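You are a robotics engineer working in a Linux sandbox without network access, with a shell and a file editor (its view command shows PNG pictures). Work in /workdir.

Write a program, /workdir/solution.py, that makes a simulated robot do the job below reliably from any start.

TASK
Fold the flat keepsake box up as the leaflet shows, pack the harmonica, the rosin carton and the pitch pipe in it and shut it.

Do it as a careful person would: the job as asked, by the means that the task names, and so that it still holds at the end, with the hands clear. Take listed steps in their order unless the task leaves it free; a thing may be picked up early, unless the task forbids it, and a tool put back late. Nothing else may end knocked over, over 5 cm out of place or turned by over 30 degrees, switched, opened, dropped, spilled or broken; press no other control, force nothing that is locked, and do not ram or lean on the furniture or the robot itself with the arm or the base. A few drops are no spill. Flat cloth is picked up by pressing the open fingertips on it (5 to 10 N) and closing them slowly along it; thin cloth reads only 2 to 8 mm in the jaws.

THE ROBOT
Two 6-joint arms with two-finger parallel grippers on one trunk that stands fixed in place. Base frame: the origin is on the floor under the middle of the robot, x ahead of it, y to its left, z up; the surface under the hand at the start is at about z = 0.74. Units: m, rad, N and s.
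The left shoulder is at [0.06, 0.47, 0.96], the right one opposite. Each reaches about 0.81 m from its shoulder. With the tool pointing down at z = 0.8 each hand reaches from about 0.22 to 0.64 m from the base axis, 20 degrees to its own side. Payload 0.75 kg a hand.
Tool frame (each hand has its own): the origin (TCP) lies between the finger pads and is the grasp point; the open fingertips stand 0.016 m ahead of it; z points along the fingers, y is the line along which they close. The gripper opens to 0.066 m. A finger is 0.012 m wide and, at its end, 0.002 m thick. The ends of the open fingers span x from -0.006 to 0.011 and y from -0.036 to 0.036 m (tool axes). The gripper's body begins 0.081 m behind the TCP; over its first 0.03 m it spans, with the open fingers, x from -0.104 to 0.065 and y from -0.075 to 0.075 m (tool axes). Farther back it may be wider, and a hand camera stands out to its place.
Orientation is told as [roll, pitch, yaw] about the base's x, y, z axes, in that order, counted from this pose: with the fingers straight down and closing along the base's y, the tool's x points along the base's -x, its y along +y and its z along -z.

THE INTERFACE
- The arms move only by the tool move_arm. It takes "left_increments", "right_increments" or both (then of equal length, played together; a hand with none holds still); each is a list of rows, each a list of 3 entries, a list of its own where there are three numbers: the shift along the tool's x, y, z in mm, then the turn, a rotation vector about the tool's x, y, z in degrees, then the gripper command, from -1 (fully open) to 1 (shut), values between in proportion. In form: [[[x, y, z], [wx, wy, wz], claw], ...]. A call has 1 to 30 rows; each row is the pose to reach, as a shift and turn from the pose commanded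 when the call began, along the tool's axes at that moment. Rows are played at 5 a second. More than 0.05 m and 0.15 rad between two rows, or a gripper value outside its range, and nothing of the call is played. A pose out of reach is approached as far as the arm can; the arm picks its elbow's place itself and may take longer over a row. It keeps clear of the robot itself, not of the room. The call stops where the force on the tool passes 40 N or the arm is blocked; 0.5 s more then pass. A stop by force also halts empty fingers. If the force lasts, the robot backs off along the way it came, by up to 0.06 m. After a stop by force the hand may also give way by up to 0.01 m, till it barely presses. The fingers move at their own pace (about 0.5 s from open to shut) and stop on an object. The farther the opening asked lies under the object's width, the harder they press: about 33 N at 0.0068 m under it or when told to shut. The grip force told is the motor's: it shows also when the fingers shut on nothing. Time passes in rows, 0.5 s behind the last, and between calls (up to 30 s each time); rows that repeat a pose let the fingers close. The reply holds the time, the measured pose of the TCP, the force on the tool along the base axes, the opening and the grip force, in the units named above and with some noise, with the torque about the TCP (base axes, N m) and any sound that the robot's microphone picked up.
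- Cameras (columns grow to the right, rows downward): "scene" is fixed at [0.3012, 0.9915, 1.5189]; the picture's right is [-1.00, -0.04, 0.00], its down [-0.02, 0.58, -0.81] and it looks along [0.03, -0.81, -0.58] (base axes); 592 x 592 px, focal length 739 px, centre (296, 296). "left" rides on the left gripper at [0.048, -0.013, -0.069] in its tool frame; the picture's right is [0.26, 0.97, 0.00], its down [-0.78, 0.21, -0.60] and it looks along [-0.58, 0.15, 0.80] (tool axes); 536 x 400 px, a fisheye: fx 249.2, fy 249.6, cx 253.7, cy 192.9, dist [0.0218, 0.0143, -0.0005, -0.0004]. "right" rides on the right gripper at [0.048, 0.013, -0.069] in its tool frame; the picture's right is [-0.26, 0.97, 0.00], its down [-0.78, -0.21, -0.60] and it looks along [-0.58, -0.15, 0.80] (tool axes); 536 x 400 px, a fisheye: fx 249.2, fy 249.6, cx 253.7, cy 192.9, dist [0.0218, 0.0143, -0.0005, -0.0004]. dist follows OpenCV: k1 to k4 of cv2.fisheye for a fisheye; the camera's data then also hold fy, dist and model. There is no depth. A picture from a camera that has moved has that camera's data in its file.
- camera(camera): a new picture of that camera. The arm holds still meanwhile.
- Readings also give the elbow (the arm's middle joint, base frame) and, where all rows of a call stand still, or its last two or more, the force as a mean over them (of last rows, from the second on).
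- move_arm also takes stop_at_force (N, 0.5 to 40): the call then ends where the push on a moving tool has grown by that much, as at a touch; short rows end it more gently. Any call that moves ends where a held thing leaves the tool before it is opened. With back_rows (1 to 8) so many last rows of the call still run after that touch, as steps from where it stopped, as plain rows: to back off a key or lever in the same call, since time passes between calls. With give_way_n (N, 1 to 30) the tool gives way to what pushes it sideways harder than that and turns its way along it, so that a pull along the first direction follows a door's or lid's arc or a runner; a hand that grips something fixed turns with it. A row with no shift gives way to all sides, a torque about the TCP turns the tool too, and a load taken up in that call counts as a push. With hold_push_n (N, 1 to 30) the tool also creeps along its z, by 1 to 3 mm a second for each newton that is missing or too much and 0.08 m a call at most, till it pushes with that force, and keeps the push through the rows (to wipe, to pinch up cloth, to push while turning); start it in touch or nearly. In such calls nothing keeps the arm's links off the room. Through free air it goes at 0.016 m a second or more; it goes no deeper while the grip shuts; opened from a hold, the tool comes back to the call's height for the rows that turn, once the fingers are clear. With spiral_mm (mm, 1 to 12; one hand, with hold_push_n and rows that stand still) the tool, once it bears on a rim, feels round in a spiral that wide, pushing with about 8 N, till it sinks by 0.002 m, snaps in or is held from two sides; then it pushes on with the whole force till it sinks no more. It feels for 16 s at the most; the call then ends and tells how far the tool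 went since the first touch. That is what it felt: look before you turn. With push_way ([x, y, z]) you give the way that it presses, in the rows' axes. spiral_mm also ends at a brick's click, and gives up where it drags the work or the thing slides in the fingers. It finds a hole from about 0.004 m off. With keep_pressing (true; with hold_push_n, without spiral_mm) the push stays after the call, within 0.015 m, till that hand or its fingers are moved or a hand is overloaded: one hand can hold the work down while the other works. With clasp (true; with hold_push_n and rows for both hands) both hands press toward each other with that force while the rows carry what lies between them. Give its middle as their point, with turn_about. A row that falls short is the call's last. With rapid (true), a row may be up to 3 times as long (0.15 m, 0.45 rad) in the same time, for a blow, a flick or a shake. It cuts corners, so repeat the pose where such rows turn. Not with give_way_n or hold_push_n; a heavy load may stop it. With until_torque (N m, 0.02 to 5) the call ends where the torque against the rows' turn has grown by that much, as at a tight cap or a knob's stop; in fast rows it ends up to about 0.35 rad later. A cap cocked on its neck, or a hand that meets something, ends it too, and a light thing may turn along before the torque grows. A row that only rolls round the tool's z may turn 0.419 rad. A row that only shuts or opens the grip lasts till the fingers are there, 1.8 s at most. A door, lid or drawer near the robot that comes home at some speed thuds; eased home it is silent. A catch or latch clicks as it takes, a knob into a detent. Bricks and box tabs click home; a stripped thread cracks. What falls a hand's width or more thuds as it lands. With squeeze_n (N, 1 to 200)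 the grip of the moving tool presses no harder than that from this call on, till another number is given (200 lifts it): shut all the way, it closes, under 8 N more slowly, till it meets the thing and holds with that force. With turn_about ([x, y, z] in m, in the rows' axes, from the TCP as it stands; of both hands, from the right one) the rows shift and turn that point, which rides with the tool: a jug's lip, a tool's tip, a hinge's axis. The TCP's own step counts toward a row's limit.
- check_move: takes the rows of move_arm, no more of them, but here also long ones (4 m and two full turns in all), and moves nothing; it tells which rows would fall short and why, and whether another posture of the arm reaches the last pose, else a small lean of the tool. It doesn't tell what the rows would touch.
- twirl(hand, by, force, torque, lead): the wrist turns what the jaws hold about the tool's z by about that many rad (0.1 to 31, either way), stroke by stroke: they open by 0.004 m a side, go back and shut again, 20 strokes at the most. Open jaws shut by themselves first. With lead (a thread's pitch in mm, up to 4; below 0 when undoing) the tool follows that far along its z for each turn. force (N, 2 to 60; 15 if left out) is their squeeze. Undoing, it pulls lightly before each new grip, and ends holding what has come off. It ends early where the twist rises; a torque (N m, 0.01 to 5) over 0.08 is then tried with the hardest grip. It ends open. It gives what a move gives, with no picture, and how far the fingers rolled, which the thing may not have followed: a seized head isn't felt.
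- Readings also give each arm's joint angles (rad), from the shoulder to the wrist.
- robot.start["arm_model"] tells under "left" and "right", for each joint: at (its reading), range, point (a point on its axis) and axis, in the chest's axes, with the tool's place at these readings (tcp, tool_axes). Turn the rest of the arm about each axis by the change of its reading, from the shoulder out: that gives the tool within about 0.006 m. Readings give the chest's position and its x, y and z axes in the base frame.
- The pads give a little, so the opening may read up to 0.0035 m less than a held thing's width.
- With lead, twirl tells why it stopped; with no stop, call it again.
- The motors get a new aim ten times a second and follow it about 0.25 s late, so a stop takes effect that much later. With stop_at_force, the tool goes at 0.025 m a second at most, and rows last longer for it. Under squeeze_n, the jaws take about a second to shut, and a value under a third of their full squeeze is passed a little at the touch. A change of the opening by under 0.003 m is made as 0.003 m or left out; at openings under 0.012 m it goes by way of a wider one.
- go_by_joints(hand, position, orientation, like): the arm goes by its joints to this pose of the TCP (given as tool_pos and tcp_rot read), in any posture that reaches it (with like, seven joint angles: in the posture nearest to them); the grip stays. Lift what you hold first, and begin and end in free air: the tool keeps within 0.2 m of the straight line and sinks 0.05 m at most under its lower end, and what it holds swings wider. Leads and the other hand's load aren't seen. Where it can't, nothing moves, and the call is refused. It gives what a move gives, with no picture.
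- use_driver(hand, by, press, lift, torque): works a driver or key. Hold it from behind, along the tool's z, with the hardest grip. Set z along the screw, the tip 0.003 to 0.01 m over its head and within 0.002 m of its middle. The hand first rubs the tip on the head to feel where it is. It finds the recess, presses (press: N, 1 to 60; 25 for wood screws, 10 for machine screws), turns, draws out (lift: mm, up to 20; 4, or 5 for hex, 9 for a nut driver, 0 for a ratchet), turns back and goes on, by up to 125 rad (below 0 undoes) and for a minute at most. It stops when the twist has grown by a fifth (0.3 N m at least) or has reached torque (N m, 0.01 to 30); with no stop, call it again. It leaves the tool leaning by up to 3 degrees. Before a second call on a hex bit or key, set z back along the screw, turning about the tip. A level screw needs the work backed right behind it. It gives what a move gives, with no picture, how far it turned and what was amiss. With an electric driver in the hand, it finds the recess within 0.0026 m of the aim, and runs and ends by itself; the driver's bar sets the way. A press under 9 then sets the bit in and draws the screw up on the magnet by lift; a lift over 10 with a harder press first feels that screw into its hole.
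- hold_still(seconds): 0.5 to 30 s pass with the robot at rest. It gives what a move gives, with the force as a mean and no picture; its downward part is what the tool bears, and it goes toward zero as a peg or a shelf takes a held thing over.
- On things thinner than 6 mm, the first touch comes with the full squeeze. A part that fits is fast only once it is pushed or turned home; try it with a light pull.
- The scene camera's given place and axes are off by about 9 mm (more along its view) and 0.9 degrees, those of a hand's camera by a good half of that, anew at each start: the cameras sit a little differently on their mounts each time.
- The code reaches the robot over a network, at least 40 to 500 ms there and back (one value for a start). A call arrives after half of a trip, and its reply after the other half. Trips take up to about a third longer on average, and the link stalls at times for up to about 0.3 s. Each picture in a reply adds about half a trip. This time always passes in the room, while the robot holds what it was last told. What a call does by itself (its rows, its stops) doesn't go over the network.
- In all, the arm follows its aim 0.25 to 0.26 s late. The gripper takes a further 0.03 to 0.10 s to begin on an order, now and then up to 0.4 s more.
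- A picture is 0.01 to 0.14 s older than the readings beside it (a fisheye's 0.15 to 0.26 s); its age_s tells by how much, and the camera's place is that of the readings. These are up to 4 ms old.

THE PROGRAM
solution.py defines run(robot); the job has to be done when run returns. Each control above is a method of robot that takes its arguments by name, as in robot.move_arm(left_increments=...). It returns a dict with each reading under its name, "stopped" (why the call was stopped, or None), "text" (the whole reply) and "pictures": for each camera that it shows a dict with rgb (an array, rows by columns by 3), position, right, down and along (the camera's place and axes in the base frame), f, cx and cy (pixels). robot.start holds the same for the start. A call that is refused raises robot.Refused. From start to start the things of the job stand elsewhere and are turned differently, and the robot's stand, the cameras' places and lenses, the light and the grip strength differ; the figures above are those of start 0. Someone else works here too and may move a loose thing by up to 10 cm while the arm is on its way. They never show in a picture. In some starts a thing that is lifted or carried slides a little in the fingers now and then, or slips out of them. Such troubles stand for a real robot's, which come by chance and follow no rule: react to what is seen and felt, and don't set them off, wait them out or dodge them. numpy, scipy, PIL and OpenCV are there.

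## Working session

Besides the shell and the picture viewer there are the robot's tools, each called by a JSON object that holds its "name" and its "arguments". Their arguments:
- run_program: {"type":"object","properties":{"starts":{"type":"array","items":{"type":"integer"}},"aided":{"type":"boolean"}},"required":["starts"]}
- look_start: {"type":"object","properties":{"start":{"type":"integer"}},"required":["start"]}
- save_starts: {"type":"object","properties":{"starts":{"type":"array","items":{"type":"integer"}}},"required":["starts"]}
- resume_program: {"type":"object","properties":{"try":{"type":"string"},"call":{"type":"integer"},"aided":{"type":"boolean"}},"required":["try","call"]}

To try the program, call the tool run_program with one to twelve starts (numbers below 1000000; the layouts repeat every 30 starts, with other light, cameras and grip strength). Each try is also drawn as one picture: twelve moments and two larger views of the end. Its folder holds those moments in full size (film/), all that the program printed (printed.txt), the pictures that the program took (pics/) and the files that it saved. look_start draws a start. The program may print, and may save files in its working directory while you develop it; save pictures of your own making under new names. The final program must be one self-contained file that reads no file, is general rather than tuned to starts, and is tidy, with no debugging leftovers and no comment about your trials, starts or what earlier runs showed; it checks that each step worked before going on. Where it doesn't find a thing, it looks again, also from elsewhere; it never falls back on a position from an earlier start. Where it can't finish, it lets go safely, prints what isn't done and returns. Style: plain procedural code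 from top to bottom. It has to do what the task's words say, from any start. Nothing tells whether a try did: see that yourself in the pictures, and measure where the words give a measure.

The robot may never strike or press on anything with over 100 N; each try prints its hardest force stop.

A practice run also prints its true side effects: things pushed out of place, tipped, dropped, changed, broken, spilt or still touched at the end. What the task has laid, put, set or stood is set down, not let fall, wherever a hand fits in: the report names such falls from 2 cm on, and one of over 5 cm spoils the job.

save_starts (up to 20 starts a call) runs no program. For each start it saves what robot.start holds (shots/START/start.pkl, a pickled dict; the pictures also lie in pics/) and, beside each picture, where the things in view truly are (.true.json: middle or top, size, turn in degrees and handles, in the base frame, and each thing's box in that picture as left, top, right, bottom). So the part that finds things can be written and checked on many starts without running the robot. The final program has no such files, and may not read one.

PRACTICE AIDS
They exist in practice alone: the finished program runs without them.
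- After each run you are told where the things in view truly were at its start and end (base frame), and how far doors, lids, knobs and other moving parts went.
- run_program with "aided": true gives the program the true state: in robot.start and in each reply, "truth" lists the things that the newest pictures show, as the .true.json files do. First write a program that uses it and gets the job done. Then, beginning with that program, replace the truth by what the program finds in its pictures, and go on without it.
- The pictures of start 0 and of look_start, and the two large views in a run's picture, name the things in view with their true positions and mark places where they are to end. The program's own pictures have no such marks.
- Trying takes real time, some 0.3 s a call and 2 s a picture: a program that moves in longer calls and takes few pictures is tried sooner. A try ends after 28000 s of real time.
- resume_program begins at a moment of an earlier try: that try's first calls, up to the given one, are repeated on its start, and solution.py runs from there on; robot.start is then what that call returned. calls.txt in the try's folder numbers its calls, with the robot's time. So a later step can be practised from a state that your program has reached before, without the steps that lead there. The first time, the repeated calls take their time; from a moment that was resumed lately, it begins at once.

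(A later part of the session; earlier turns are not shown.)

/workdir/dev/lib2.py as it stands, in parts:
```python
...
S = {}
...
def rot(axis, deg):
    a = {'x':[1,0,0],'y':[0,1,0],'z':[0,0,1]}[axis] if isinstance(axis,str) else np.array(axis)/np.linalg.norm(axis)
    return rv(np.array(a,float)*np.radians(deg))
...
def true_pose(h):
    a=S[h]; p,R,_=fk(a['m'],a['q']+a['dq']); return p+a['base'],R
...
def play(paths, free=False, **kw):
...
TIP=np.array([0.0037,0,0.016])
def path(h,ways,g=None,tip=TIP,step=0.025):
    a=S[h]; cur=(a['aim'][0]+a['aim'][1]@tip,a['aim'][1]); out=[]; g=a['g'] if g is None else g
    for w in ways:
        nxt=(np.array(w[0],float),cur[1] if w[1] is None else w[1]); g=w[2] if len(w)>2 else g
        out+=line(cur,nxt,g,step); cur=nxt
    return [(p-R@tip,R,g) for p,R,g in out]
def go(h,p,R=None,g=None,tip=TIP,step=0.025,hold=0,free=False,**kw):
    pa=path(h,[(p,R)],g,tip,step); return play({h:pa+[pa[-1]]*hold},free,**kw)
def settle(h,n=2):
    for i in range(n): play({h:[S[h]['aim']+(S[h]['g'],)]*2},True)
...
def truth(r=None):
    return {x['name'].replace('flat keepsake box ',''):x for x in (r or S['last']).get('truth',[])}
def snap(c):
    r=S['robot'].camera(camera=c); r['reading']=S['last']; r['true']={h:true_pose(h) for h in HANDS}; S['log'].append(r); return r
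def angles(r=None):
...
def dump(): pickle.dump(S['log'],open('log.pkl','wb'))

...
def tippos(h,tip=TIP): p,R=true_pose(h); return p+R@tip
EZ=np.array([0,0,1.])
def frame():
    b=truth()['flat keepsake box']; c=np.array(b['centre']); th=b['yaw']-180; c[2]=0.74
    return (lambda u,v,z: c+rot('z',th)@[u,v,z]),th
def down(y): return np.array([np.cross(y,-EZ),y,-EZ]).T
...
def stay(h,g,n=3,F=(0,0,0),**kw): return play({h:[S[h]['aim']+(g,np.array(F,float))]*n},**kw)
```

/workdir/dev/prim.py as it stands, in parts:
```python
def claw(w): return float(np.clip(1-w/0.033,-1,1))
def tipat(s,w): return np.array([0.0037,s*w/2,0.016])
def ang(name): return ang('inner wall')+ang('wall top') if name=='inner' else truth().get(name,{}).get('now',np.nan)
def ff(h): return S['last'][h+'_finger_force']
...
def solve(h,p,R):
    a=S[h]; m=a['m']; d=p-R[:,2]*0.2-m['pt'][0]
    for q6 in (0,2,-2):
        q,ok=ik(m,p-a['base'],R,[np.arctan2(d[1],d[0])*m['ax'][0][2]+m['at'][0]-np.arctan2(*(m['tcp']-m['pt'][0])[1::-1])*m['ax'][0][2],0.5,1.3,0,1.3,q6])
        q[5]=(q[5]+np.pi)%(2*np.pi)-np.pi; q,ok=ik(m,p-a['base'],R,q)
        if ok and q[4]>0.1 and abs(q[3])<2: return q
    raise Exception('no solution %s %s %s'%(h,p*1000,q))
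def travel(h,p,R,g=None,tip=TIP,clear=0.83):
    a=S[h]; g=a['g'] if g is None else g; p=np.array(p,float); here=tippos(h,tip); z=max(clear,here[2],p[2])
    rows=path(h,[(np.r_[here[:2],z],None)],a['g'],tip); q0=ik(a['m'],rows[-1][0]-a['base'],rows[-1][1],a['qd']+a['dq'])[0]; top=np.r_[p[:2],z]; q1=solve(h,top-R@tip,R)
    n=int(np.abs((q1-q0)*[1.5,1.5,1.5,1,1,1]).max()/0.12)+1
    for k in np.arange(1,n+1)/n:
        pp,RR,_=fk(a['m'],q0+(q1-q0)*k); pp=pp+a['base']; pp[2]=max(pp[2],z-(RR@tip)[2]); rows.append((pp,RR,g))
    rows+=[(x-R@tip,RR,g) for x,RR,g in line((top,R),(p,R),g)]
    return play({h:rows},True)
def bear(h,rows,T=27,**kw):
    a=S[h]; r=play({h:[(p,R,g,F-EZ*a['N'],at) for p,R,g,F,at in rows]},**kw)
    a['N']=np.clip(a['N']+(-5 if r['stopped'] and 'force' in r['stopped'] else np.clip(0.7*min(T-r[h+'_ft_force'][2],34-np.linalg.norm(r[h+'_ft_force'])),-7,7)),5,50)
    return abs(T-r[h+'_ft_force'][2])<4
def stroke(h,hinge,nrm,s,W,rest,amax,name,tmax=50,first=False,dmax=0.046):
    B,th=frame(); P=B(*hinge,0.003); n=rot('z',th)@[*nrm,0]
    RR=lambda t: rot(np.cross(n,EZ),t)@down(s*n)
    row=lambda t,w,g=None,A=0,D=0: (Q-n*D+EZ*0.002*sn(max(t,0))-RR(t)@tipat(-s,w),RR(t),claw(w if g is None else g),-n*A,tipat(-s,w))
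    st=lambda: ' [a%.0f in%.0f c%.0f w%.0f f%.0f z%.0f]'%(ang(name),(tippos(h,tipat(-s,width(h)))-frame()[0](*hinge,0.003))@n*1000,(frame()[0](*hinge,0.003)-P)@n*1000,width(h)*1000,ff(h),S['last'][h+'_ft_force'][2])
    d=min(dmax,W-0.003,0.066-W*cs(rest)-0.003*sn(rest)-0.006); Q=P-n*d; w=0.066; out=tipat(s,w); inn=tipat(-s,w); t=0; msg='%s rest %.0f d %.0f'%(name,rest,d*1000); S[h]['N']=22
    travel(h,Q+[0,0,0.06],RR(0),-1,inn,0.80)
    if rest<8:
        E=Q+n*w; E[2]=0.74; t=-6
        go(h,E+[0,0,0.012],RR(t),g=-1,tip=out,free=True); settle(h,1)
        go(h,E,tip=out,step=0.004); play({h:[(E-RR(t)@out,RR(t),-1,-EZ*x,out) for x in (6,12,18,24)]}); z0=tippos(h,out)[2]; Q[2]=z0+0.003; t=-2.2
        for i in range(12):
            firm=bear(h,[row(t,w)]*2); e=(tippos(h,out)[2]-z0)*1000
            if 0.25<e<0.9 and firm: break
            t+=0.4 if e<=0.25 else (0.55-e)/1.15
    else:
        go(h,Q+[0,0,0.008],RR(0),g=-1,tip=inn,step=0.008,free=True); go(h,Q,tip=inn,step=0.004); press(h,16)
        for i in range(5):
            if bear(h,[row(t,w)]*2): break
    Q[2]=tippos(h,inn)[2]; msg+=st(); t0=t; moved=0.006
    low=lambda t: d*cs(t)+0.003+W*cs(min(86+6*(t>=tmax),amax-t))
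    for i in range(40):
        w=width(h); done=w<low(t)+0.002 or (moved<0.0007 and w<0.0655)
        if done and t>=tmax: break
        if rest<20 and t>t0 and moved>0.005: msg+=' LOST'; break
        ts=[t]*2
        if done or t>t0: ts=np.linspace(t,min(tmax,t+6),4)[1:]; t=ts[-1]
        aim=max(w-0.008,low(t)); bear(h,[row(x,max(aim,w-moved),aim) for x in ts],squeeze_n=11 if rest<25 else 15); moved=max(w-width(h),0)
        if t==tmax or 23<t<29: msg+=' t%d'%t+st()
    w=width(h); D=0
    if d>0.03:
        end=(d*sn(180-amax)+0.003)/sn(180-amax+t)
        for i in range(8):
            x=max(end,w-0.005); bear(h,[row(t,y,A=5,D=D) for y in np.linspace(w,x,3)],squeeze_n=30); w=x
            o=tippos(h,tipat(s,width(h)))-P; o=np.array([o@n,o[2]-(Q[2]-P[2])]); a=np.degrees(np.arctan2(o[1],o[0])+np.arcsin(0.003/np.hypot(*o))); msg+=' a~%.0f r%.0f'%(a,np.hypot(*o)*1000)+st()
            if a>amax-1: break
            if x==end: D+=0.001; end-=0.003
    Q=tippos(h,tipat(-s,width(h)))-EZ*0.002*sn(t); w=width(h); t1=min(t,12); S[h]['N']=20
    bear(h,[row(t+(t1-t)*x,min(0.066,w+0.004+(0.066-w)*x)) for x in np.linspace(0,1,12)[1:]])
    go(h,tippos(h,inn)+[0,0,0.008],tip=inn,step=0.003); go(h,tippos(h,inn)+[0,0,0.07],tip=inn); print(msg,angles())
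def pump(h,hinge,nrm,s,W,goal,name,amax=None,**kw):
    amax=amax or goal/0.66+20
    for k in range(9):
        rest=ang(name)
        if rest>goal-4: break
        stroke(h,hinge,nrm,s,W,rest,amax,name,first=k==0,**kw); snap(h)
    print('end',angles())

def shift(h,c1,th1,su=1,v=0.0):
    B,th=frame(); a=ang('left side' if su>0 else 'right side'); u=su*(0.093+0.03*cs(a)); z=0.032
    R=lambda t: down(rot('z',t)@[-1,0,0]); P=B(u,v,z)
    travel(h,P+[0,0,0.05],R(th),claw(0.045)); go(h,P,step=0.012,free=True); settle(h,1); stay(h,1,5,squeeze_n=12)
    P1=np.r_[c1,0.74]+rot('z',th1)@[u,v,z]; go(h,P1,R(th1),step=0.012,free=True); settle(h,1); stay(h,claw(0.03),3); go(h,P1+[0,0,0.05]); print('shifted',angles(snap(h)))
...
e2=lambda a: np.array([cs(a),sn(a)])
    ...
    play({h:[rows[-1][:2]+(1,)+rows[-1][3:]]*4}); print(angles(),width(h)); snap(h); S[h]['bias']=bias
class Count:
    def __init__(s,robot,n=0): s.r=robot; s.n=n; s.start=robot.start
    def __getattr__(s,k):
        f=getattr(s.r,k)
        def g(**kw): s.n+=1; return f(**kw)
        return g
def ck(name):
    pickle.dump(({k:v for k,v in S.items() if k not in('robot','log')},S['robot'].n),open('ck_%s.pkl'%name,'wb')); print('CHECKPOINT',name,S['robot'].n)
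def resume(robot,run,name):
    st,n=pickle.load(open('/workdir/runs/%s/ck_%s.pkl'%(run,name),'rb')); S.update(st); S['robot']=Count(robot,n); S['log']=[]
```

```bash
cd /workdir; cut -c1-420 runs/050_start19/printed.txt | sed 's/fw=89 iw=9[12] lbe=79 lfe=90//' | head -50
```

```text
shifted  ls=89 rbe=79 rfe=90 rs=89 wt=88 | [0.387, -0.106, 0.741] 180.0 0
right lid wing rest nan d 40 [a0 in-40 c1 w66 f0 z28] t24 [a0 in-39 c2 w43 f0 z30] t50 [a0 in-40 c3 w27 f0 z22] a~158 r31 [a0 in-40 c1 w18 f0 z28] a~159 r32 [a0 in-40 c1 w18 f0 z32] a~171 r34 [a0 in-40 c1 w9 f0 z24] fw=89 lbe=79 rbe=79 rfe=90 rs=89 wt=88 | [0.386, -0.106, 0.742] 180.0 0
right lid wing rest 0 d 17 [a0 in-15 c0 w65 f0 z26] t27 [a14 in-16 c1 w46 f0 z20] LOST fw=89 lbe=79 rbe=79 rfe=90 rlw=14 rs=89 wt=88 | [0.385, -0.106, 0.742] 180.0 0
right lid wing rest 14 d 18 [a14 in-17 c0 w66 f0 z25] t24 [a49 in-18 c1 w55 f9 z29] t50 [a86 in-18 c1 w45 f9 z26] t50 [a85 in-18 c1 w45 f11 z39] fw=89 iw=92 lbe=79 rbe=79 rfe=90 rlw=42 rs=89 wt=88 | [0.389, -0.103, 0.742] -178.0 0
STOPPED stopped in row 3 (right hand): the force on the tool passed its limit at 40 N (the reading [2.2, 1.0, 4.7]
STOPPED stopped in row 2 (right hand): the force on the tool passed its limit at 48 N (the reading [1.0, 0.7, 4.7]
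STOPPED stopped in row 3 (right hand): the force on the tool passed its limit at 52 N (the reading [2.5, 1.6, 6.5]
STOPPED stopped in row 3 (right hand): the force on the tool passed its limit at 46 N (the reading [2.7, 1.4, 6.7]
STOPPED stopped in row 3 (right hand): the force on the tool passed its limit at 46 N (the reading [2.9, 1.1, 7.4]
STOPPED stopped in row 3 (right hand): the force on the tool passed its limit at 58 N (the reading [2.6, 1.8, 7.3]
STOPPED stopped in row 3 (right hand): the force on the tool passed its limit at 46 N (the reading [6.4, 1.6, 4.4]
STOPPED stopped in row 3 (right hand): the force on the tool passed its limit at 54 N (the reading [5.9, 2.0, 3.9]
STOPPED stopped in row 3 (right hand): the force on the tool passed its limit at 58 N (the reading [5.9, 2.1, 4.9]
STOPPED stopped in row 2 (right hand): the force on the tool passed its limit at 48 N (the reading [2.9, 1.8, 1.0]
STOPPED stopped in row 2 (right hand): the force on the tool passed its limit at 69 N (the reading [-2.9, -0.9, 1.9]
right lid wing rest 42 d 26 [a42 in-18 c0 w65 f3 z21] t24 [a80 in-21 c3 w31 f0 z7] t50 [a110 in-9 c-9 w18 f0 z5] fw=89 lbe=79 rbe=79 rfe=90 rlw=59 rs=89 wt=88 | [0.4, -0.1, 0.742] -176.0 0
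right lid wing rest 59 d 36 [a59 in-38 c1 w66 f0 z25] t24 [a107 in-38 c2 w39 f0 z30] t50 [a143 in-37 c2 w22 f0 z26] a~164 r29 [a159 in-38 c2 w14 f0 z29] a~171 r31 [a166 in-38 c2 w9 f0 z26] fw=89 lbe=79 rbe=79 rfe=90 rlw=92 rs=89 wt=88 | [0.399, -0.1, 0.742] -176.0 0
right lid wing rest 92 d 40 [a92 in-39 c0 w66 f0 z24] t24 [a103 in-40 c2 w43 f0 z26] t50 [a141 in-39 c2 w24 f0 z28] a~161 r33 [a156 in-39 c-1 w16 f0 z26] a~170 r35 [a165 in-39 c-1 w10 f0 z24] fw=89 lbe=79 rbe=79 rfe=90 rlw=94 rs=89 wt=88 | [0.401, -0.1, 0.742] -176.0 0
end fw=89 lbe=79 rbe=79 rfe=90 rlw=94 rs=89 wt=88 | [0.401, -0.1, 0.742] -176.0 0
CHECKPOINT wing1 684
lid flap rest 0 d 18 [a0 in-19 c0 w66 f0 z24] LOST fw=89 iw=92 lbe=79 lf=2 rbe=79 rfe=90 rlw=94 wt=88 | [0.401, -0.1, 0.742] -176.0 0
lid flap rest 2 d 18 [a2 in-17 c0 w66 f0 z25] t27 [a43 in-17 c0 w56 f9 z28] t50 [a67 in-12 c0 w47 f9 z29] t50 [a67 in-11 c0 w47 f9 z31] fw=89 iw=92 lbe=79 lf=35 rbe=79 rfe=90 rlw=94 wt=88 | [0.401, -0.1, 0.742] -176.0 0
lid flap rest 35 d 24 [a35 in-23 c0 w66 f0 z24] t24 [a102 in-23 c0 w29 f0 z28] t50 [a141 in-25 c1 w15 f0 z26] fw=89 iw=92 lbe=79 lf=77 rbe=79 rfe=90 rlw=94 wt=88 | [0.401, -0.101, 0.742] -176.0 0
lid flap rest 77 d 39 [a77 in-38 c0 w65 f0 z24] t24 [a107 in-38 c0 w40 f0 z27] t50 [a141 in-39 c0 w25 f0 z28] a~159 r30 [a154 in-39 c0 w18 f0 z29] a~169 r33 [a164 in-39 c-0 w11 f0 z28] fw=89 iw=92 lbe=79 lf=91 rbe=79 rfe=90 rlw=94 wt=88 | [0.399, -0.101, 0.742] -176.0 0
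lid flap rest 91 d 39 [a91 in-39 c0 w65 f1 z25] t24 [a106 in-39 c1 w41 f0 z27] t50 [a143 in-39 c1 w24 f0 z26] a~162 r31 [a157 in-40 c1 w16 f0 z31] a~171 r33 [a166 in-39 c1 w10 f0 z25] fw=89 iw=92 lbe=79 lf=94 rbe=79 rfe=90 rlw=94 wt=88 | [0.399, -0.102, 0.742] -176.0 0
lid flap rest 94 d 39 [a94 in-39 c0 w66 f0 z26] t24 [a108 in-40 c1 w40 f0 z29] t50 [a144 in-40 c1 w24 f0 z28] a~162 r30 [a157 in-40 c1 w16 f0 z31] a~169 r33 [a165 in-40 c1 w11 f0 z25] fw=89 iw=92 lbe=79 lf=95 rbe=79 rfe=90 rlw=94 wt=88 | [0.399, -0.103, 0.742] -176.0 0
lid flap rest 95 d 39 [a95 in-39 c0 w65 f0 z26] t24 [a103 in-39 c1 w43 f0 z28] t50 [a141 in-38 c1 w24 f0 z26] a~159 r29 [a156 in-38 c1 w16 f0 z29] a~168 r30 [a163 in-38 c1 w11 f0 z27] fw=89 iw=92 lbe=79 lf=95 rbe=79 rfe=90 rlw=94 wt=88 | [0.398, -0.104, 0.742] -176.0 0
lid flap rest 95 d 39 [a95 in-39 c0 w66 f0 z23] t24 [a104 in-40 c1 w42 f0 z28] t50 [a143 in-40 c1 w24 f0 z24] a~161 r31 [a158 in-40 c1 w16 f0 z32] a~169 r32 [a164 in-40 c1 w12 f0 z28] fw=89 iw=92 lbe=79 lf=96 rbe=79 rfe=90 rlw=94 wt=88 | [0.398, -0.106, 0.742] -177.0 0
lid flap rest 96 d 39 [a96 in-39 c0 w65 f0 z25] t24 [a103 in-39 c0 w43 f0 z28] t50 [a143 in-40 c1 w24 f0 z28] a~161 r31 [a156 in-40 c1 w16 f0 z29] a~169 r33 [a164 in-40 c1 w11 f0 z25] fw=89 iw=92 lbe=79 lf=96 rbe=79 rfe=90 rlw=94 wt=88 | [0.398, -0.107, 0.742] -177.0 0
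end fw=89 iw=92 lbe=79 lf=96 rbe=79 rfe=90 rlw=94 wt=88 | [0.398, -0.107, 0.742] -177.0 0
CHECKPOINT flap 905
numpy/linalg/_linalg.py:2431: RuntimeWarning: invalid value encountered in det
  r = _umath_linalg.det(a, signature=signature)
Traceback (most recent call last):
  File "solution.py", line 275, in run
    shift(h,(0.385,-0.10),-20,v=-0.02); snap('scene')
    ~~~~~^^^^^^^^^^^^^^^^^^^^^^^^^^^^^
  File "solution.py", line 217, in shift
    travel(h,P+[0,0,0.05],R(th),claw(0.045)); go(h,P,step=0.012,free=True); settle(h,1); stay(h,1,5,squeeze_n=12)
    ~~~~~~^^^^^^^^^^^^^^^^^^^^^^^^^^^^^^^^^^
  File "solution.py", line 156, in travel
    rows=path(h,[(np.r_[here[:2],z],None)],a['g'],tip); q0=ik(a['m'],rows[-1][0]-a['base'],rows[-1][1],a['qd']+a['dq'])[0]; top=np.r_[p[:2],z]; q1=solve(h,top-R@tip,R)
                                                                                                                                                   ~~~~~^^^^^^^^^^^^^^^
  File "solution.py", line 150, in solve
    q,ok=ik(m,p-a['base'],R,[np.arctan2(d[1],d[0])*m['ax'][0][2]+m['at'][0]-np.arctan2(*(m['tcp']-m['pt'][0])[1::-1])*m['ax'][0][2],0.5,1.3,0,1.3,q6])
         ~~^^^^^^^^^^^^^^^^^^^^^^^^^^^^^^^^^^^^^^^^^^^^^^^^^^^^^^^^^^^^^^^^^^^^^^^^^^^^^^^^^^^^^^^^^^^^^^^^^^^^^^^^^^^^^^^^^^^^^^^^^^^^^^^^^^^^^^^^^^^
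```

```bash
cd /workdir; python3 - <<'E'
s=open('dev/lib2.py').read()
s=s.replace("""    return {x['name'].replace('flat keepsake box ',''):x for x in (r or S['last']).get('truth',[])}""","""    S.setdefault('tr',{}).update({x['name'].replace('flat keepsake box ',''):x for x in (r or S['last']).get('truth',[])}); return S['tr']""")
s=s.replace("S['log'].append(r); return r","S['log'].append(r); truth(r); S['last']=dict(S['last'],truth=r.get('truth',[])); return r")
open('dev/lib2.py','w').write(s)
s=open('dev/prim.py').read()
s=s.replace("""    a['N']=np.clip(a['N']+(-5""","""    if r['stopped'] and 'force' in r['stopped']: a['hit']=True
    a['N']=np.clip(a['N']+(-5""")
s=s.replace("S[h]['N']=22\n","S[h]['N']=22; S[h]['hit']=False\n")
s=s.replace("        if done and t>=tmax: break\n","        if done and t>=tmax or S[h]['hit']: break\n")
s=s.replace("    if d>0.03:\n","    if d>0.03 and not S[h]['hit']:\n").replace("if a>amax-1: break","if a>amax-1 or S[h]['hit']: break")
s=s.replace("class Count","""def clamp(h):
    B,th=frame(); V=rot('z',th)@[0,1,0]; R=rot(V,-22)@down(V); P=B(-0.01,0.0935,0.028)
    travel(h,P+[0,0,0.05],R,claw(0.04)); go(h,P,step=0.012,free=True); settle(h,1); stay(h,1,5,(0,0,-4),squeeze_n=25)
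def unclamp(h):
    stay(h,claw(0.04),3); go(h,tippos(h)+[0,0,0.06])
def lidpt(T,r,off=0,sag=0):
    b=min(T,90-sag); return np.array([-0.0965,0.0015])+0.051*e2(180-b)+r*e2(180-T)+off*e2(270-T)
def lidlift(h,top=60):
    B,th=frame(); U=rot('z',th)@[1,0,0]; V=rot('z',th)@[0,1,0]
    pose=lambda T: (B(0,*lidpt(T,0.1805,-0.022)),rot(U,-min(T*0.8,45))@down(V))
    p,R=pose(0); travel(h,p+EZ*0.05,R,claw(0.04)); go(h,p,step=0.012,free=True); settle(h,1); stay(h,1,4,squeeze_n=20)
    for Ts in np.array_split(np.linspace(0,top,13),2): play({h:path(h,[pose(T) for T in Ts])}); print('lift',Ts[-1],lidst())
    play({h:path(h,[pose(T) for T in np.linspace(top,top*0.45,6)])}); stay(h,claw(0.04),3); p,R=pose(top*0.45); go(h,p-R[:,2]*0.04); print('lifted',lidst())
def lidst(): return ' '.join('%s=%.0f'%(k,ang(n)) for k,n in (('bw','back wall'),('lid','lid'),('flap','lid flap'),('lw','left lid wing'),('rw','right lid wing'),('be','left back ear'),('ls','left side')))+' %s %s %s'%tuple(truth()['flat keepsake box'][k] for k in ('centre','yaw','tilt'))
def lidpose(T,r=0.145,off=0.0035,sag=0):
    B,th=S['lidframe']; U=rot('z',th)@[1,0,0]
    return B(0,*lidpt(T,r,off,sag)),rot(U,np.clip(150-T,20,75))@down(-U)
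def lidbehind(h):
    B,th=frame(); S['lidframe']=(B,th); T=ang('back wall')+ang('lid'); p,R=lidpose(T,off=0.03); V=rot('z',th)@[0,1,0]
    q=B(0,*lidpt(T,0.22,0.04)); travel(h,q,R,1,clear=0.74+lidpt(T,0.183,-0.042)[1]+0.06); go(h,p,free=True); settle(h,1); return T
def lidpush(h,T0,T1,n=1,**kw):
    for Ts in np.array_split(np.linspace(T0,T1,int(abs(T1-T0)/4)+2),n):
        r=play({h:path(h,[lidpose(T,**kw) for T in Ts])},True); print('push %.0f'%Ts[-1],lidst(),(true_pose(h)[0]-S[h]['aim'][0])*1000)
class Count""")
s=s.replace("def resume(robot,run,name):\n","def resume(robot,run,name):\n")
s=s.replace("pickle.dump(({k:v for k,v in S.items() if k not in('robot','log')}","pickle.dump(({k:v for k,v in S.items() if k not in('robot','log','lidframe')}")
open('dev/prim.py','w').write(s)
E
cat > dev/e14.py <<'E'
def run(robot):
    resume(robot,'050_start19','flap'); h='right'; t0=time.time(); snap('left'); snap('scene')
    shift(h,(0.385,-0.10),-20,v=-0.02); snap('scene')
    pump(h,(0.087,-0.235),(1,0),-1,0.0425,92,'left lid wing',amax=168,tmax=44); ck('wing2')
    shift(h,(0.34,-0.03),0,v=-0.02); snap('scene'); ck('left')
    go(h,[0.34,-0.3,0.9]); clamp('left'); snap('scene'); lidlift(h); snap('scene'); ck('lifted')
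    T=lidbehind(h); snap('scene'); lidpush(h,T,104,4); snap('scene'); lidpush(h,104,40,2); snap('scene'); unclamp('left'); ck('raised'); snap('left'); snap(h)
    dump()
E
cat dev/lib2.py dev/prim.py dev/e14.py > solution.py
cat > /tmp/t.py <<'E'
import pickle,numpy as np,json
exec(open('/workdir/dev/lib2.py').read()); exec(open('/workdir/dev/prim.py').read())
st,n=pickle.load(open('/workdir/runs/049_start19/ck_clicked.pkl','rb')); S.update(st)
S['lidframe']=(lambda u,v,z: np.array([0.34+u,-0.03+v,0.74+z]),0)
for T in (25,47,70,90,120,150,180):
    p,R=lidpose(T)
    try: print(T,p*1000,np.round(solve('right',p-R@TIP,R),2).tolist())
    except Exception as e: print(T,e)
print(S['right']['m']['rng'].round(2).tolist())
cnt={}
for n in range(30):
    t={x['name']:x for c in ('scene','left','right') for x in json.load(open(f'/workdir/shots/{n}/pics/000_{c}.true.json'))['things']}
    o=[]
    for k in ('harmonica','rosin carton','pitch pipe'):
        x=t[k]; a=np.radians(x['yaw']); hy=0.027 if k[0]=='p' else (abs(np.sin(a))*x['size'][0]+abs(np.cos(a))*x['size'][1])/2
        if x['centre'][1]-hy<0.12: o.append((k[0],x['centre'][0],round(x['centre'][1]-hy,3)))
    print(n,t['flat keepsake box']['centre'][:2],t['flat keepsake box']['yaw'],o)
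E
python3 /tmp/t.py
```

```text
25 [ 340.  -305.6  821.2] [-0.13, 0.59, 2.32, 1.38, 1.34, -2.91]
47 [ 340.  -262.7  882.5] [0.02, 0.36, 2.37, 1.48, 1.32, -2.72]
70 [ 340.  -196.8  924.5] [0.25, 0.24, 2.33, 1.63, 1.22, -2.55]
90 [ 340.  -130.   937.5] [0.52, 0.14, 2.16, 1.45, 0.86, -2.11]
120 [340.  -57.  919.8] [0.84, 0.3, 1.67, 0.47, 0.82, -1.0]
150 [340.   -2.7 868. ] [0.96, 0.57, 1.37, 0.25, 0.93, -0.73]
180 [340.   18.5 796. ] [0.98, 0.73, 1.33, 0.27, 0.81, -0.75]
[[-3.05, 3.05], [-1.82, 1.22], [0.03, 3.11], [-3.05, 3.05], [-1.83, 2.2], [-3.05, 3.05]]
0 [0.373, -0.141] 159.0 [('r', 0.521, np.float64(0.096)), ('p', 0.269, 0.099)]
1 [0.367, -0.103] -165.0 [('h', 0.487, np.float64(0.104))]
2 [0.353, -0.144] -167.0 [('r', 0.307, np.float64(0.081))]
3 [0.394, -0.153] -174.0 [('h', 0.548, np.float64(0.111))]
4 [0.433, -0.081] 170.0 [('p', 0.265, 0.113)]
5 [0.328, -0.158] -175.0 [('p', 0.283, 0.095)]
6 [0.453, -0.252] 169.0 [('h', 0.565, np.float64(0.1)), ('r', 0.31, np.float64(0.099)), ('p', 0.54, -0.014)]
7 [0.469, -0.229] 178.0 [('h', 0.629, np.float64(0.049)), ('r', 0.551, np.float64(0.049))]
8 [0.348, -0.067] 166.0 []
9 [0.266, -0.166] -176.0 [('r', 0.448, np.float64(0.116))]
10 [0.458, 0.008] 176.0 []
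11 [0.413, -0.086] -170.0 [('h', 0.641, np.float64(0.045))]
12 [0.31, -0.047] -146.0 [('h', 0.48, np.float64(0.102))]
13 [0.386, -0.161] -176.0 [('r', 0.477, np.float64(0.085))]
14 [0.288, -0.046] -172.0 []
15 [0.424, -0.114] 160.0 [('h', 0.589, np.float64(0.089)), ('r', 0.301, np.float64(0.082))]
16 [0.344, -0.028] -164.0 []
17 [0.303, -0.132] 165.0 [('r', 0.276, np.float64(0.101))]
18 [0.431, -0.128] -159.0 [('r', 0.407, np.float64(0.109))]
19 [0.386, -0.026] 179.0 []
20 [0.345, -0.132] -178.0 []
21 [0.378, -0.195] 167.0 [('h', 0.524, np.float64(0.022)), ('r', 0.402, np.float64(0.053))]
22 [0.427, -0.186] 148.0 [('h', 0.624, np.float64(0.065)), ('r', 0.331, np.float64(0.059))]
23 [0.43, -0.183] -171.0 [('h', 0.451, np.float64(0.098))]
24 [0.404, -0.26] 149.0 [('h', 0.514, np.float64(-0.021)), ('r', 0.311, np.float64(-0.026))]
25 [0.369, -0.075] -165.0 []
26 [0.302, -0.053] 170.0 []
27 [0.442, -0.22] -178.0 [('h', 0.302, np.float64(0.003)), ('r', 0.519, np.float64(0.092))]
28 [0.415, -0.15] 168.0 []
29 [0.396, -0.224] 149.0 [('r', 0.288, np.float64(0.076)), ('p', 0.398, 0.094)]
```

```bash
cd /workdir; sed -i "s/rot(U,np.clip(150-T,20,75))@down(-U)/rot(U,np.clip(150-T,20,min(75,36+T)))@down(U)/; s/R=rot(V,-22)@down(V); P=B(-0.01,0.0935,0.028)/R=down(V); P=B(0,0.0935,0.028)/" dev/prim.py; sed -i "s/(0.34,-0.03),0/(0.31,-0.08),0/" dev/e14.py; cat dev/lib2.py dev/prim.py dev/e14.py > solution.py
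```

```text
(no output)
```

{"name": "resume_program", "arguments": {"try": "050_start19", "call": 905, "aided": true}}

```text
start 19: the program crashed; ended at 1354 s after 2 calls; force stops 11, the hardest at 69 N; side effects: none; picture: runs/051_start19/film.png
truly, at the start (base frame, m): flat keepsake box middle [0.386, -0.026, 0.741], turned 179.0 degrees; harmonica middle [0.341, 0.387, 0.749], turned -59.0 degrees; flat keepsake box inside top [0.386, -0.027, 0.743], turned 179.0 degrees; rosin carton middle [0.276, 0.246, 0.749], turned -162.0 degrees; pitch pipe middle [0.443, 0.278, 0.748], turned 76.0 degrees; flat keepsake box right side middle [0.269, -0.023, 0.741], turned to 0.0 degrees (shut 90.0, open 0.0); flat keepsake box right front ear middle [0.272, 0.1, 0.741], turned to -0.0 degrees (shut 90.0, open 0.0); flat keepsake box front wall middle [0.389, 0.097, 0.741], turned to -0.0 degrees (shut 90.0, open 0.0); flat keepsake box wall top middle [0.39, 0.125, 0.741], turned to -0.0 degrees (shut 90.0, open 0.0); flat keepsake box inner wall middle [0.39, 0.154, 0.741], turned to 0.0 degrees (shut 90.0, open 0.0); flat keepsake box right back ear middle [0.266, -0.144, 0.741], turned to 0.0 degrees (shut 90.0, open 0.0); flat keepsake box back wall middle [0.383, -0.148, 0.741], turned to -0.0 degrees (shut 90.0, open 0.0); flat keepsake box left side middle [0.503, -0.029, 0.741], turned to 0.0 degrees (shut 90.0, open 0.0); flat keepsake box left front ear middle [0.506, 0.094, 0.741], turned to -0.0 degrees (shut 90.0, open 0.0); flat keepsake box left back ear middle [0.5, -0.15, 0.741], turned to 0.0 degrees (shut 90.0, open 0.0); flat keepsake box right lid wing middle [0.272, -0.265, 0.741], turned to 0.0 degrees (shut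 90.0, open 0.0)
truly, at the end (base frame, m): flat keepsake box middle [0.398, -0.107, 0.742], turned -177.0 degrees; harmonica middle [0.341, 0.387, 0.749], turned -59.0 degrees; flat keepsake box inside top [0.398, -0.108, 0.743], turned -177.0 degrees; rosin carton middle [0.276, 0.246, 0.749], turned -162.0 degrees; pitch pipe middle [0.443, 0.278, 0.748], turned 76.0 degrees; flat keepsake box lid flap middle [0.417, -0.435, 0.763], turned to 95.9 degrees (shut 90.0, open 0.0); flat keepsake box lid middle [0.412, -0.345, 0.741], turned to 0.0 degrees (shut 90.0, open 0.0); flat keepsake box right lid wing middle [0.327, -0.354, 0.762], turned to 93.7 degrees (shut 90.0, open 0.0); flat keepsake box left lid wing middle [0.519, -0.343, 0.742], turned to 0.2 degrees (shut 90.0, open 0.0); flat keepsake box back wall middle [0.405, -0.229, 0.742], turned to -0.0 degrees (shut 90.0, open 0.0); flat keepsake box left back ear middle [0.468, -0.202, 0.767], turned to 78.6 degrees (shut 90.0, open 0.0); flat keepsake box right back ear middle [0.34, -0.209, 0.767], turned to 78.7 degrees (shut 90.0, open 0.0); flat keepsake box wall top middle [0.393, -0.013, 0.793], turned to 87.5 degrees (shut 90.0, open 0.0); flat keepsake box right front ear middle [0.33, -0.017, 0.767], turned to 89.6 degrees (shut 90.0, open 0.0); flat keepsake box front wall middle [0.393, -0.01, 0.767], turned to 89.4 degrees (shut 90.0, open 0.0); flat keepsake box inner wall middle [0.393, -0.017, 0.768], turned to 91.7 degrees (shut 90.0, open 0.0)
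truly, parts that move: flat keepsake box right side turns from 90 (shut) to 0 (open) degrees: 0 at the start, 0 to 89.2 on the way, 89.1 at the end; flat keepsake box right front ear turns from 90 (shut) to 0 (open) degrees: -0 at the start, -0 to 89.6 on the way, 89.6 at the end; flat keepsake box front wall turns from 90 (shut) to 0 (open) degrees: -0 at the start, -0 to 89.4 on the way, 89.4 at the end; flat keepsake box wall top turns from 90 (shut) to 0 (open) degrees: -0 at the start, -0 to 87.7 on the way, 87.5 at the end; flat keepsake box inner wall turns from 90 (shut) to 0 (open) degrees: 0 at the start, 0 to 91.7 on the way, 91.7 at the end; flat keepsake box right back ear turns from 90 (shut) to 0 (open) degrees: 0 at the start, 0 to 78.9 on the way, 78.7 at the end; flat keepsake box back wall turns from 90 (shut) to 0 (open) degrees: -0 at the start, -0.1 to -0 on the way, -0 at the end; flat keepsake box left side turns from 90 (shut) to 0 (open) degrees: 0 at the start, 0 to 89.3 on the way, 89.3 at the end
  r = _umath_linalg.det(a, signature=signature)
Traceback (most recent call last):
  File "solution.py", line 295, in run
    shift(h,(0.385,-0.10),-20,v=-0.02); snap('scene')
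    ~~~~~^^^^^^^^^^^^^^^^^^^^^^^^^^^^^
  File "solution.py", line 218, in shift
    travel(h,P+[0,0,0.05],R(th),claw(0.045)); go(h,P,step=0.012,free=True); settle(h,1); stay(h,1,5,squeeze_n=12)
    ~~~~~~^^^^^^^^^^^^^^^^^^^^^^^^^^^^^^^^^^
  File "solution.py", line 156, in travel
    rows=path(h,[(np.r_[here[:2],z],None)],a['g'],tip); q0=ik(a['m'],rows[-1][0]-a['base'],rows[-1][1],a['qd']+a['dq'])[0]; top=np.r_[p[:2],z]; q1=solve(h,top-R@tip,R)
                                                                                                                                                   ~~~~~^^^^^^^^^^^^^^^
  File "solution.py", line 150, in solve
    q,ok=ik(m,p-a['base'],R,[np.arctan2(d[1],d[0])*m['ax'][0][2]+m['at'][0]-np.arctan2(*(m['tcp']-m['pt'][0])[1::-1])*m['ax'][0][2],0.5,1.3,0,1.3,q6])
         ~~^^^^^^^^^^^^^^^^^^^^^^^^^^^^^^^^^^^^^^^^^^^^^^^^^^^^^^^^^^^^^^^^^^^^^^^^^^^^^^^^^^^^^^^^^^^^^^^^^^^^^^^^^^^^^^^^^^^^^^^^^^^^^^^^^^^^^^^^^^^
  File "solution.py", line 30, in ik
    pp,RR,Jc=fk(m,q); e=np.r_[p-pp,logr(R@RR.T)]
                                   ~~~~^^^^^^^^
  File "solution.py", line 15, in logr
    def logr(R): return Rot.from_matrix(R).as_rotvec()
                        ~~~~~~~~~~~~~~~^^^
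  File "scipy/spatial/transform/_rotation.pyx", line 1159, in scipy.spatial.transform._rotation.Rotation.from_matrix
numpy.linalg.LinAlgError: SVD did not converge
```

```bash
cd /workdir; cut -c1-330 runs/051_start19/printed.txt | sed 's/fw=89 iw=9[12] //' | head -50
```

```text
numpy/linalg/_linalg.py:2431: RuntimeWarning: invalid value encountered in det
  r = _umath_linalg.det(a, signature=signature)
Traceback (most recent call last):
  File "solution.py", line 295, in run
    shift(h,(0.385,-0.10),-20,v=-0.02); snap('scene')
    ~~~~~^^^^^^^^^^^^^^^^^^^^^^^^^^^^^
  File "solution.py", line 218, in shift
    travel(h,P+[0,0,0.05],R(th),claw(0.045)); go(h,P,step=0.012,free=True); settle(h,1); stay(h,1,5,squeeze_n=12)
    ~~~~~~^^^^^^^^^^^^^^^^^^^^^^^^^^^^^^^^^^
  File "solution.py", line 156, in travel
    rows=path(h,[(np.r_[here[:2],z],None)],a['g'],tip); q0=ik(a['m'],rows[-1][0]-a['base'],rows[-1][1],a['qd']+a['dq'])[0]; top=np.r_[p[:2],z]; q1=solve(h,top-R@tip,R)
                                                                                                                                                   ~~~~~^^^^^^^^^^^^^^^
  File "solution.py", line 150, in solve
    q,ok=ik(m,p-a['base'],R,[np.arctan2(d[1],d[0])*m['ax'][0][2]+m['at'][0]-np.arctan2(*(m['tcp']-m['pt'][0])[1::-1])*m['ax'][0][2],0.5,1.3,0,1.3,q6])
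         ~~^^^^^^^^^^^^^^^^^^^^^^^^^^^^^^^^^^^^^^^^^^^^^^^^^^^^^^^^^^^^^^^^^^^^^^^^^^^^^^^^^^^^^^^^^^^^^^^^^^^^^^^^^^^^^^^^^^^^^^^^^^^^^^^^^^^^^^^^^^^
  File "solution.py", line 30, in ik
    pp,RR,Jc=fk(m,q); e=np.r_[p-pp,logr(R@RR.T)]
                                   ~~~~^^^^^^^^
  File "solution.py", line 15, in logr
    def logr(R): return Rot.from_matrix(R).as_rotvec()
                        ~~~~~~~~~~~~~~~^^^
  File "scipy/spatial/transform/_rotation.pyx", line 1159, in scipy.spatial.transform._rotation.Rotation.from_matrix
numpy.linalg.LinAlgError: SVD did not converge
```

```bash
cd /workdir; python3 - <<'E'
s=open('dev/prim.py').read()
s=s.replace("truth().get(name,{}).get('now',np.nan)","truth().get(name,{}).get('now',89 if 'side' in name else 0)")
open('dev/prim.py','w').write(s)
E
cat dev/lib2.py dev/prim.py dev/e14.py > solution.py; ls -la --time-style=full-iso runs/05[01]_start19/printed.txt runs/049_start19/printed.txt
```

```text
-rw-r--r-- 1 agent agent  997 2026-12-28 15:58:53.912850945 +0000 runs/049_start19/printed.txt
-rw-r--r-- 1 agent agent 7588 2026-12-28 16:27:58.891754054 +0000 runs/050_start19/printed.txt
-rw-r--r-- 1 agent agent 2427 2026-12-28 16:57:25.015828547 +0000 runs/051_start19/printed.txt
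```

{"name": "resume_program", "arguments": {"try": "050_start19", "call": 905, "aided": true}}

```text
start 19: the program ran to its end; ended at 1575 s after 146 calls; force stops 0; side effects: flat box lid is still touched; picture: runs/052_start19/film.png
truly, at the start (base frame, m): flat keepsake box middle [0.386, -0.026, 0.741], turned 179.0 degrees; harmonica middle [0.341, 0.387, 0.749], turned -59.0 degrees; flat keepsake box inside top [0.386, -0.027, 0.743], turned 179.0 degrees; rosin carton middle [0.276, 0.246, 0.749], turned -162.0 degrees; pitch pipe middle [0.443, 0.278, 0.748], turned 76.0 degrees; flat keepsake box right side middle [0.269, -0.023, 0.741], turned to 0.0 degrees (shut 90.0, open 0.0); flat keepsake box right front ear middle [0.272, 0.1, 0.741], turned to -0.0 degrees (shut 90.0, open 0.0); flat keepsake box front wall middle [0.389, 0.097, 0.741], turned to -0.0 degrees (shut 90.0, open 0.0); flat keepsake box wall top middle [0.39, 0.125, 0.741], turned to -0.0 degrees (shut 90.0, open 0.0); flat keepsake box inner wall middle [0.39, 0.154, 0.741], turned to 0.0 degrees (shut 90.0, open 0.0); flat keepsake box right back ear middle [0.266, -0.144, 0.741], turned to 0.0 degrees (shut 90.0, open 0.0); flat keepsake box back wall middle [0.383, -0.148, 0.741], turned to -0.0 degrees (shut 90.0, open 0.0); flat keepsake box left side middle [0.503, -0.029, 0.741], turned to 0.0 degrees (shut 90.0, open 0.0); flat keepsake box left front ear middle [0.506, 0.094, 0.741], turned to -0.0 degrees (shut 90.0, open 0.0); flat keepsake box left back ear middle [0.5, -0.15, 0.741], turned to 0.0 degrees (shut 90.0, open 0.0); flat keepsake box right lid wing middle [0.272, -0.265, 0.741], turned to 0.0 degrees (shut 90.0, open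 0.0)
truly, at the end (base frame, m): flat keepsake box middle [0.317, -0.075, 0.741], turned -179.0 degrees; harmonica middle [0.341, 0.387, 0.749], turned -59.0 degrees; flat keepsake box inside top [0.317, -0.077, 0.743], turned -179.0 degrees; rosin carton middle [0.276, 0.246, 0.749], turned -162.0 degrees; pitch pipe middle [0.443, 0.278, 0.748], turned 76.0 degrees; flat keepsake box lid flap middle [0.322, -0.322, 0.908], turned to 80.2 degrees (shut 90.0, open 0.0); flat keepsake box wall top middle [0.316, 0.018, 0.793], turned to 82.7 degrees (shut 90.0, open 0.0); flat keepsake box lid middle [0.321, -0.279, 0.821], turned to 43.2 degrees (shut 90.0, open 0.0); flat keepsake box inner wall middle [0.316, 0.014, 0.768], turned to 96.4 degrees (shut 90.0, open 0.0); flat keepsake box front wall middle [0.316, 0.022, 0.767], turned to 89.5 degrees (shut 90.0, open 0.0); flat keepsake box right front ear middle [0.253, 0.017, 0.767], turned to 89.6 degrees (shut 90.0, open 0.0); flat keepsake box right lid wing middle [0.235, -0.267, 0.836], turned to 93.8 degrees (shut 90.0, open 0.0); flat keepsake box left lid wing middle [0.407, -0.264, 0.836], turned to 92.3 degrees (shut 90.0, open 0.0); flat keepsake box left side middle [0.409, -0.074, 0.767], turned to 89.2 degrees (shut 90.0, open 0.0); flat keepsake box right side middle [0.225, -0.077, 0.767], turned to 89.1 degrees (shut 90.0, open 0.0); flat keepsake box back wall middle [0.319, -0.197, 0.745], turned to 8.3 degrees (shut 90.0, open 0.0)
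truly, parts that move: flat keepsake box right side turns from 90 (shut) to 0 (open) degrees: 0 at the start, 0 to 89.1 on the way, 89.1 at the end; flat keepsake box right front ear turns from 90 (shut) to 0 (open) degrees: -0 at the start, -0 to 90 on the way, 89.6 at the end; flat keepsake box front wall turns from 90 (shut) to 0 (open) degrees: -0 at the start, -0 to 90.5 on the way, 89.5 at the end; flat keepsake box wall top turns from 90 (shut) to 0 (open) degrees: -0 at the start, -0 to 87.5 on the way, 82.7 at the end; flat keepsake box inner wall turns from 90 (shut) to 0 (open) degrees: 0 at the start, 0 to 96.4 on the way, 96.4 at the end; flat keepsake box right back ear turns from 90 (shut) to 0 (open) degrees: 0 at the start, 0 to 78.7 on the way, 78.5 at the end; flat keepsake box back wall turns from 90 (shut) to 0 (open) degrees: -0 at the start, -0.1 to 8.3 on the way, 8.3 at the end; flat keepsake box left side turns from 90 (shut) to 0 (open) degrees: 0 at the start, 0 to 89.6 on the way, 89.2 at the end
shifted fw=89 iw=92 lbe=79 lfe=90 ls=89 lf=96 rbe=79 rfe=90 rlw=94 rs=89 wt=88 | [0.392, -0.09, 0.742] 160.0 0
left lid wing rest 0 d 17 [a0 in-17 c0 w66 f0 z27] LOST fw=89 iw=92 lbe=79 lfe=90 llw=8 ls=89 lf=96 rbe=79 rfe=90 rlw=94 rs=89 wt=88 | [0.392, -0.09, 0.742] 160.0 0
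left lid wing rest 8 d 18 [a8 in-17 c0 w66 f0 z24] t24 [a42 in-17 c0 w57 f9 z25] t44 [a65 in-12 c-0 w48 f9 z26] t44 [a65 in-12 c-0 w48 f9 z28] fw=89 iw=92 lbe=79 lfe=90 llw=34 ls=89 lf=96 rbe=79 rfe=90 rlw=94 rs=89 wt=88 | [0.392, -0.089, 0.742] 160.0 0
left lid wing rest 34 d 23 [a34 in-24 c0 w65 f0 z23] t24 [a106 in-24 c0 w27 f2 z22] t44 [a134 in-23 c0 w18 f0 z24] fw=89 iw=92 lbe=79 lfe=90 llw=72 ls=89 lf=96 rbe=79 rfe=90 rlw=94 rs=89 wt=88 | [0.392, -0.089, 0.742] 160.0 0
left lid wing rest 72 d 40 [a72 in-40 c0 w66 f0 z24] t24 [a103 in-39 c0 w44 f0 z23] t44 [a135 in-39 c0 w28 f0 z26] a~154 r28 [a149 in-39 c0 w21 f0 z27] a~163 r30 [a158 in-39 c0 w15 f0 z23] a~170 r32 [a165 in-39 c0 w10 f0 z26] fw=89 iw=92 lbe=79 lfe=90 llw=92 ls=89 lf=96 rbe=79 rfe=90 rlw=94 rs=89 wt=87 | [0.391, -0.089, 0.742] 160.0 0
end fw=89 iw=92 lbe=79 lfe=90 llw=92 ls=89 lf=96 rbe=79 rfe=90 rlw=94 rs=89 wt=87 | [0.391, -0.089, 0.742] 160.0 0
CHECKPOINT wing2 1009
shifted fw=89 iw=92 lbe=79 lfe=90 llw=92 ls=90 lf=96 rbe=78 rfe=90 rlw=94 rs=89 wt=87 | [0.315, -0.079, 0.742] 180.0 0
CHECKPOINT left 1019
lift 30.0 bw=-0 lid=17 flap=82 lw=92 rw=94 be=79 ls=90 [0.316, -0.076, 0.744] -179.0 1
lift 60.0 bw=-0 lid=49 flap=67 lw=92 rw=94 be=79 ls=89 [0.317, -0.076, 0.746] -179.0 3
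lifted bw=-0 lid=14 flap=80 lw=92 rw=94 be=79 ls=89 [0.316, -0.076, 0.742] -179.0 0
CHECKPOINT lifted 1035
push 33 bw=-0 lid=32 flap=80 lw=92 rw=94 be=79 ls=89 [0.316, -0.076, 0.742] -179.0 0 [-0.6 -1.7 -2. ]
push 57 bw=-0 lid=50 flap=80 lw=92 rw=94 be=79 ls=89 [0.317, -0.076, 0.745] -179.0 2 [-0.9 -0.9  0.2]
push 80 bw=-0 lid=76 flap=80 lw=92 rw=94 be=79 ls=89 [0.317, -0.076, 0.744] -179.0 2 [-0.3 -3.3  3.8]
push 104 bw=-0 lid=87 flap=80 lw=94 rw=95 be=79 ls=89 [0.319, -0.076, 0.743] -178.0 1 [3.1 0.  2.6]
push 74 bw=-0 lid=75 flap=80 lw=92 rw=94 be=79 ls=89 [0.317, -0.075, 0.741] -179.0 0 [-2.3  2.2 -2.5]
push 40 bw=-0 lid=43 flap=80 lw=92 rw=94 be=79 ls=89 [0.317, -0.075, 0.741] -179.0 0 [ 0.5  1.9 -1.3]
CHECKPOINT raised 1049
```

```bash
cd /workdir; cut -c1-330 runs/052_start19/printed.txt | sed 's/fw=89 iw=9[12] //' | head -50
```

```text
shifted lbe=79 lfe=90 ls=89 lf=96 rbe=79 rfe=90 rlw=94 rs=89 wt=88 | [0.392, -0.09, 0.742] 160.0 0
left lid wing rest 0 d 17 [a0 in-17 c0 w66 f0 z27] LOST lbe=79 lfe=90 llw=8 ls=89 lf=96 rbe=79 rfe=90 rlw=94 rs=89 wt=88 | [0.392, -0.09, 0.742] 160.0 0
left lid wing rest 8 d 18 [a8 in-17 c0 w66 f0 z24] t24 [a42 in-17 c0 w57 f9 z25] t44 [a65 in-12 c-0 w48 f9 z26] t44 [a65 in-12 c-0 w48 f9 z28] lbe=79 lfe=90 llw=34 ls=89 lf=96 rbe=79 rfe=90 rlw=94 rs=89 wt=88 | [0.392, -0.089, 0.742] 160.0 0
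left lid wing rest 34 d 23 [a34 in-24 c0 w65 f0 z23] t24 [a106 in-24 c0 w27 f2 z22] t44 [a134 in-23 c0 w18 f0 z24] lbe=79 lfe=90 llw=72 ls=89 lf=96 rbe=79 rfe=90 rlw=94 rs=89 wt=88 | [0.392, -0.089, 0.742] 160.0 0
left lid wing rest 72 d 40 [a72 in-40 c0 w66 f0 z24] t24 [a103 in-39 c0 w44 f0 z23] t44 [a135 in-39 c0 w28 f0 z26] a~154 r28 [a149 in-39 c0 w21 f0 z27] a~163 r30 [a158 in-39 c0 w15 f0 z23] a~170 r32 [a165 in-39 c0 w10 f0 z26] lbe=79 lfe=90 llw=92 ls=89 lf=96 rbe=79 rfe=90 rlw=94 rs=89 wt=87 | [0.391, -0.089, 0.742] 1
end lbe=79 lfe=90 llw=92 ls=89 lf=96 rbe=79 rfe=90 rlw=94 rs=89 wt=87 | [0.391, -0.089, 0.742] 160.0 0
CHECKPOINT wing2 1009
shifted lbe=79 lfe=90 llw=92 ls=90 lf=96 rbe=78 rfe=90 rlw=94 rs=89 wt=87 | [0.315, -0.079, 0.742] 180.0 0
CHECKPOINT left 1019
lift 30.0 bw=-0 lid=17 flap=82 lw=92 rw=94 be=79 ls=90 [0.316, -0.076, 0.744] -179.0 1
lift 60.0 bw=-0 lid=49 flap=67 lw=92 rw=94 be=79 ls=89 [0.317, -0.076, 0.746] -179.0 3
lifted bw=-0 lid=14 flap=80 lw=92 rw=94 be=79 ls=89 [0.316, -0.076, 0.742] -179.0 0
CHECKPOINT lifted 1035
push 33 bw=-0 lid=32 flap=80 lw=92 rw=94 be=79 ls=89 [0.316, -0.076, 0.742] -179.0 0 [-0.6 -1.7 -2. ]
push 57 bw=-0 lid=50 flap=80 lw=92 rw=94 be=79 ls=89 [0.317, -0.076, 0.745] -179.0 2 [-0.9 -0.9  0.2]
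push 80 bw=-0 lid=76 flap=80 lw=92 rw=94 be=79 ls=89 [0.317, -0.076, 0.744] -179.0 2 [-0.3 -3.3  3.8]
push 104 bw=-0 lid=87 flap=80 lw=94 rw=95 be=79 ls=89 [0.319, -0.076, 0.743] -178.0 1 [3.1 0.  2.6]
push 74 bw=-0 lid=75 flap=80 lw=92 rw=94 be=79 ls=89 [0.317, -0.075, 0.741] -179.0 0 [-2.3  2.2 -2.5]
push 40 bw=-0 lid=43 flap=80 lw=92 rw=94 be=79 ls=89 [0.317, -0.075, 0.741] -179.0 0 [ 0.5  1.9 -1.3]
CHECKPOINT raised 1049
```

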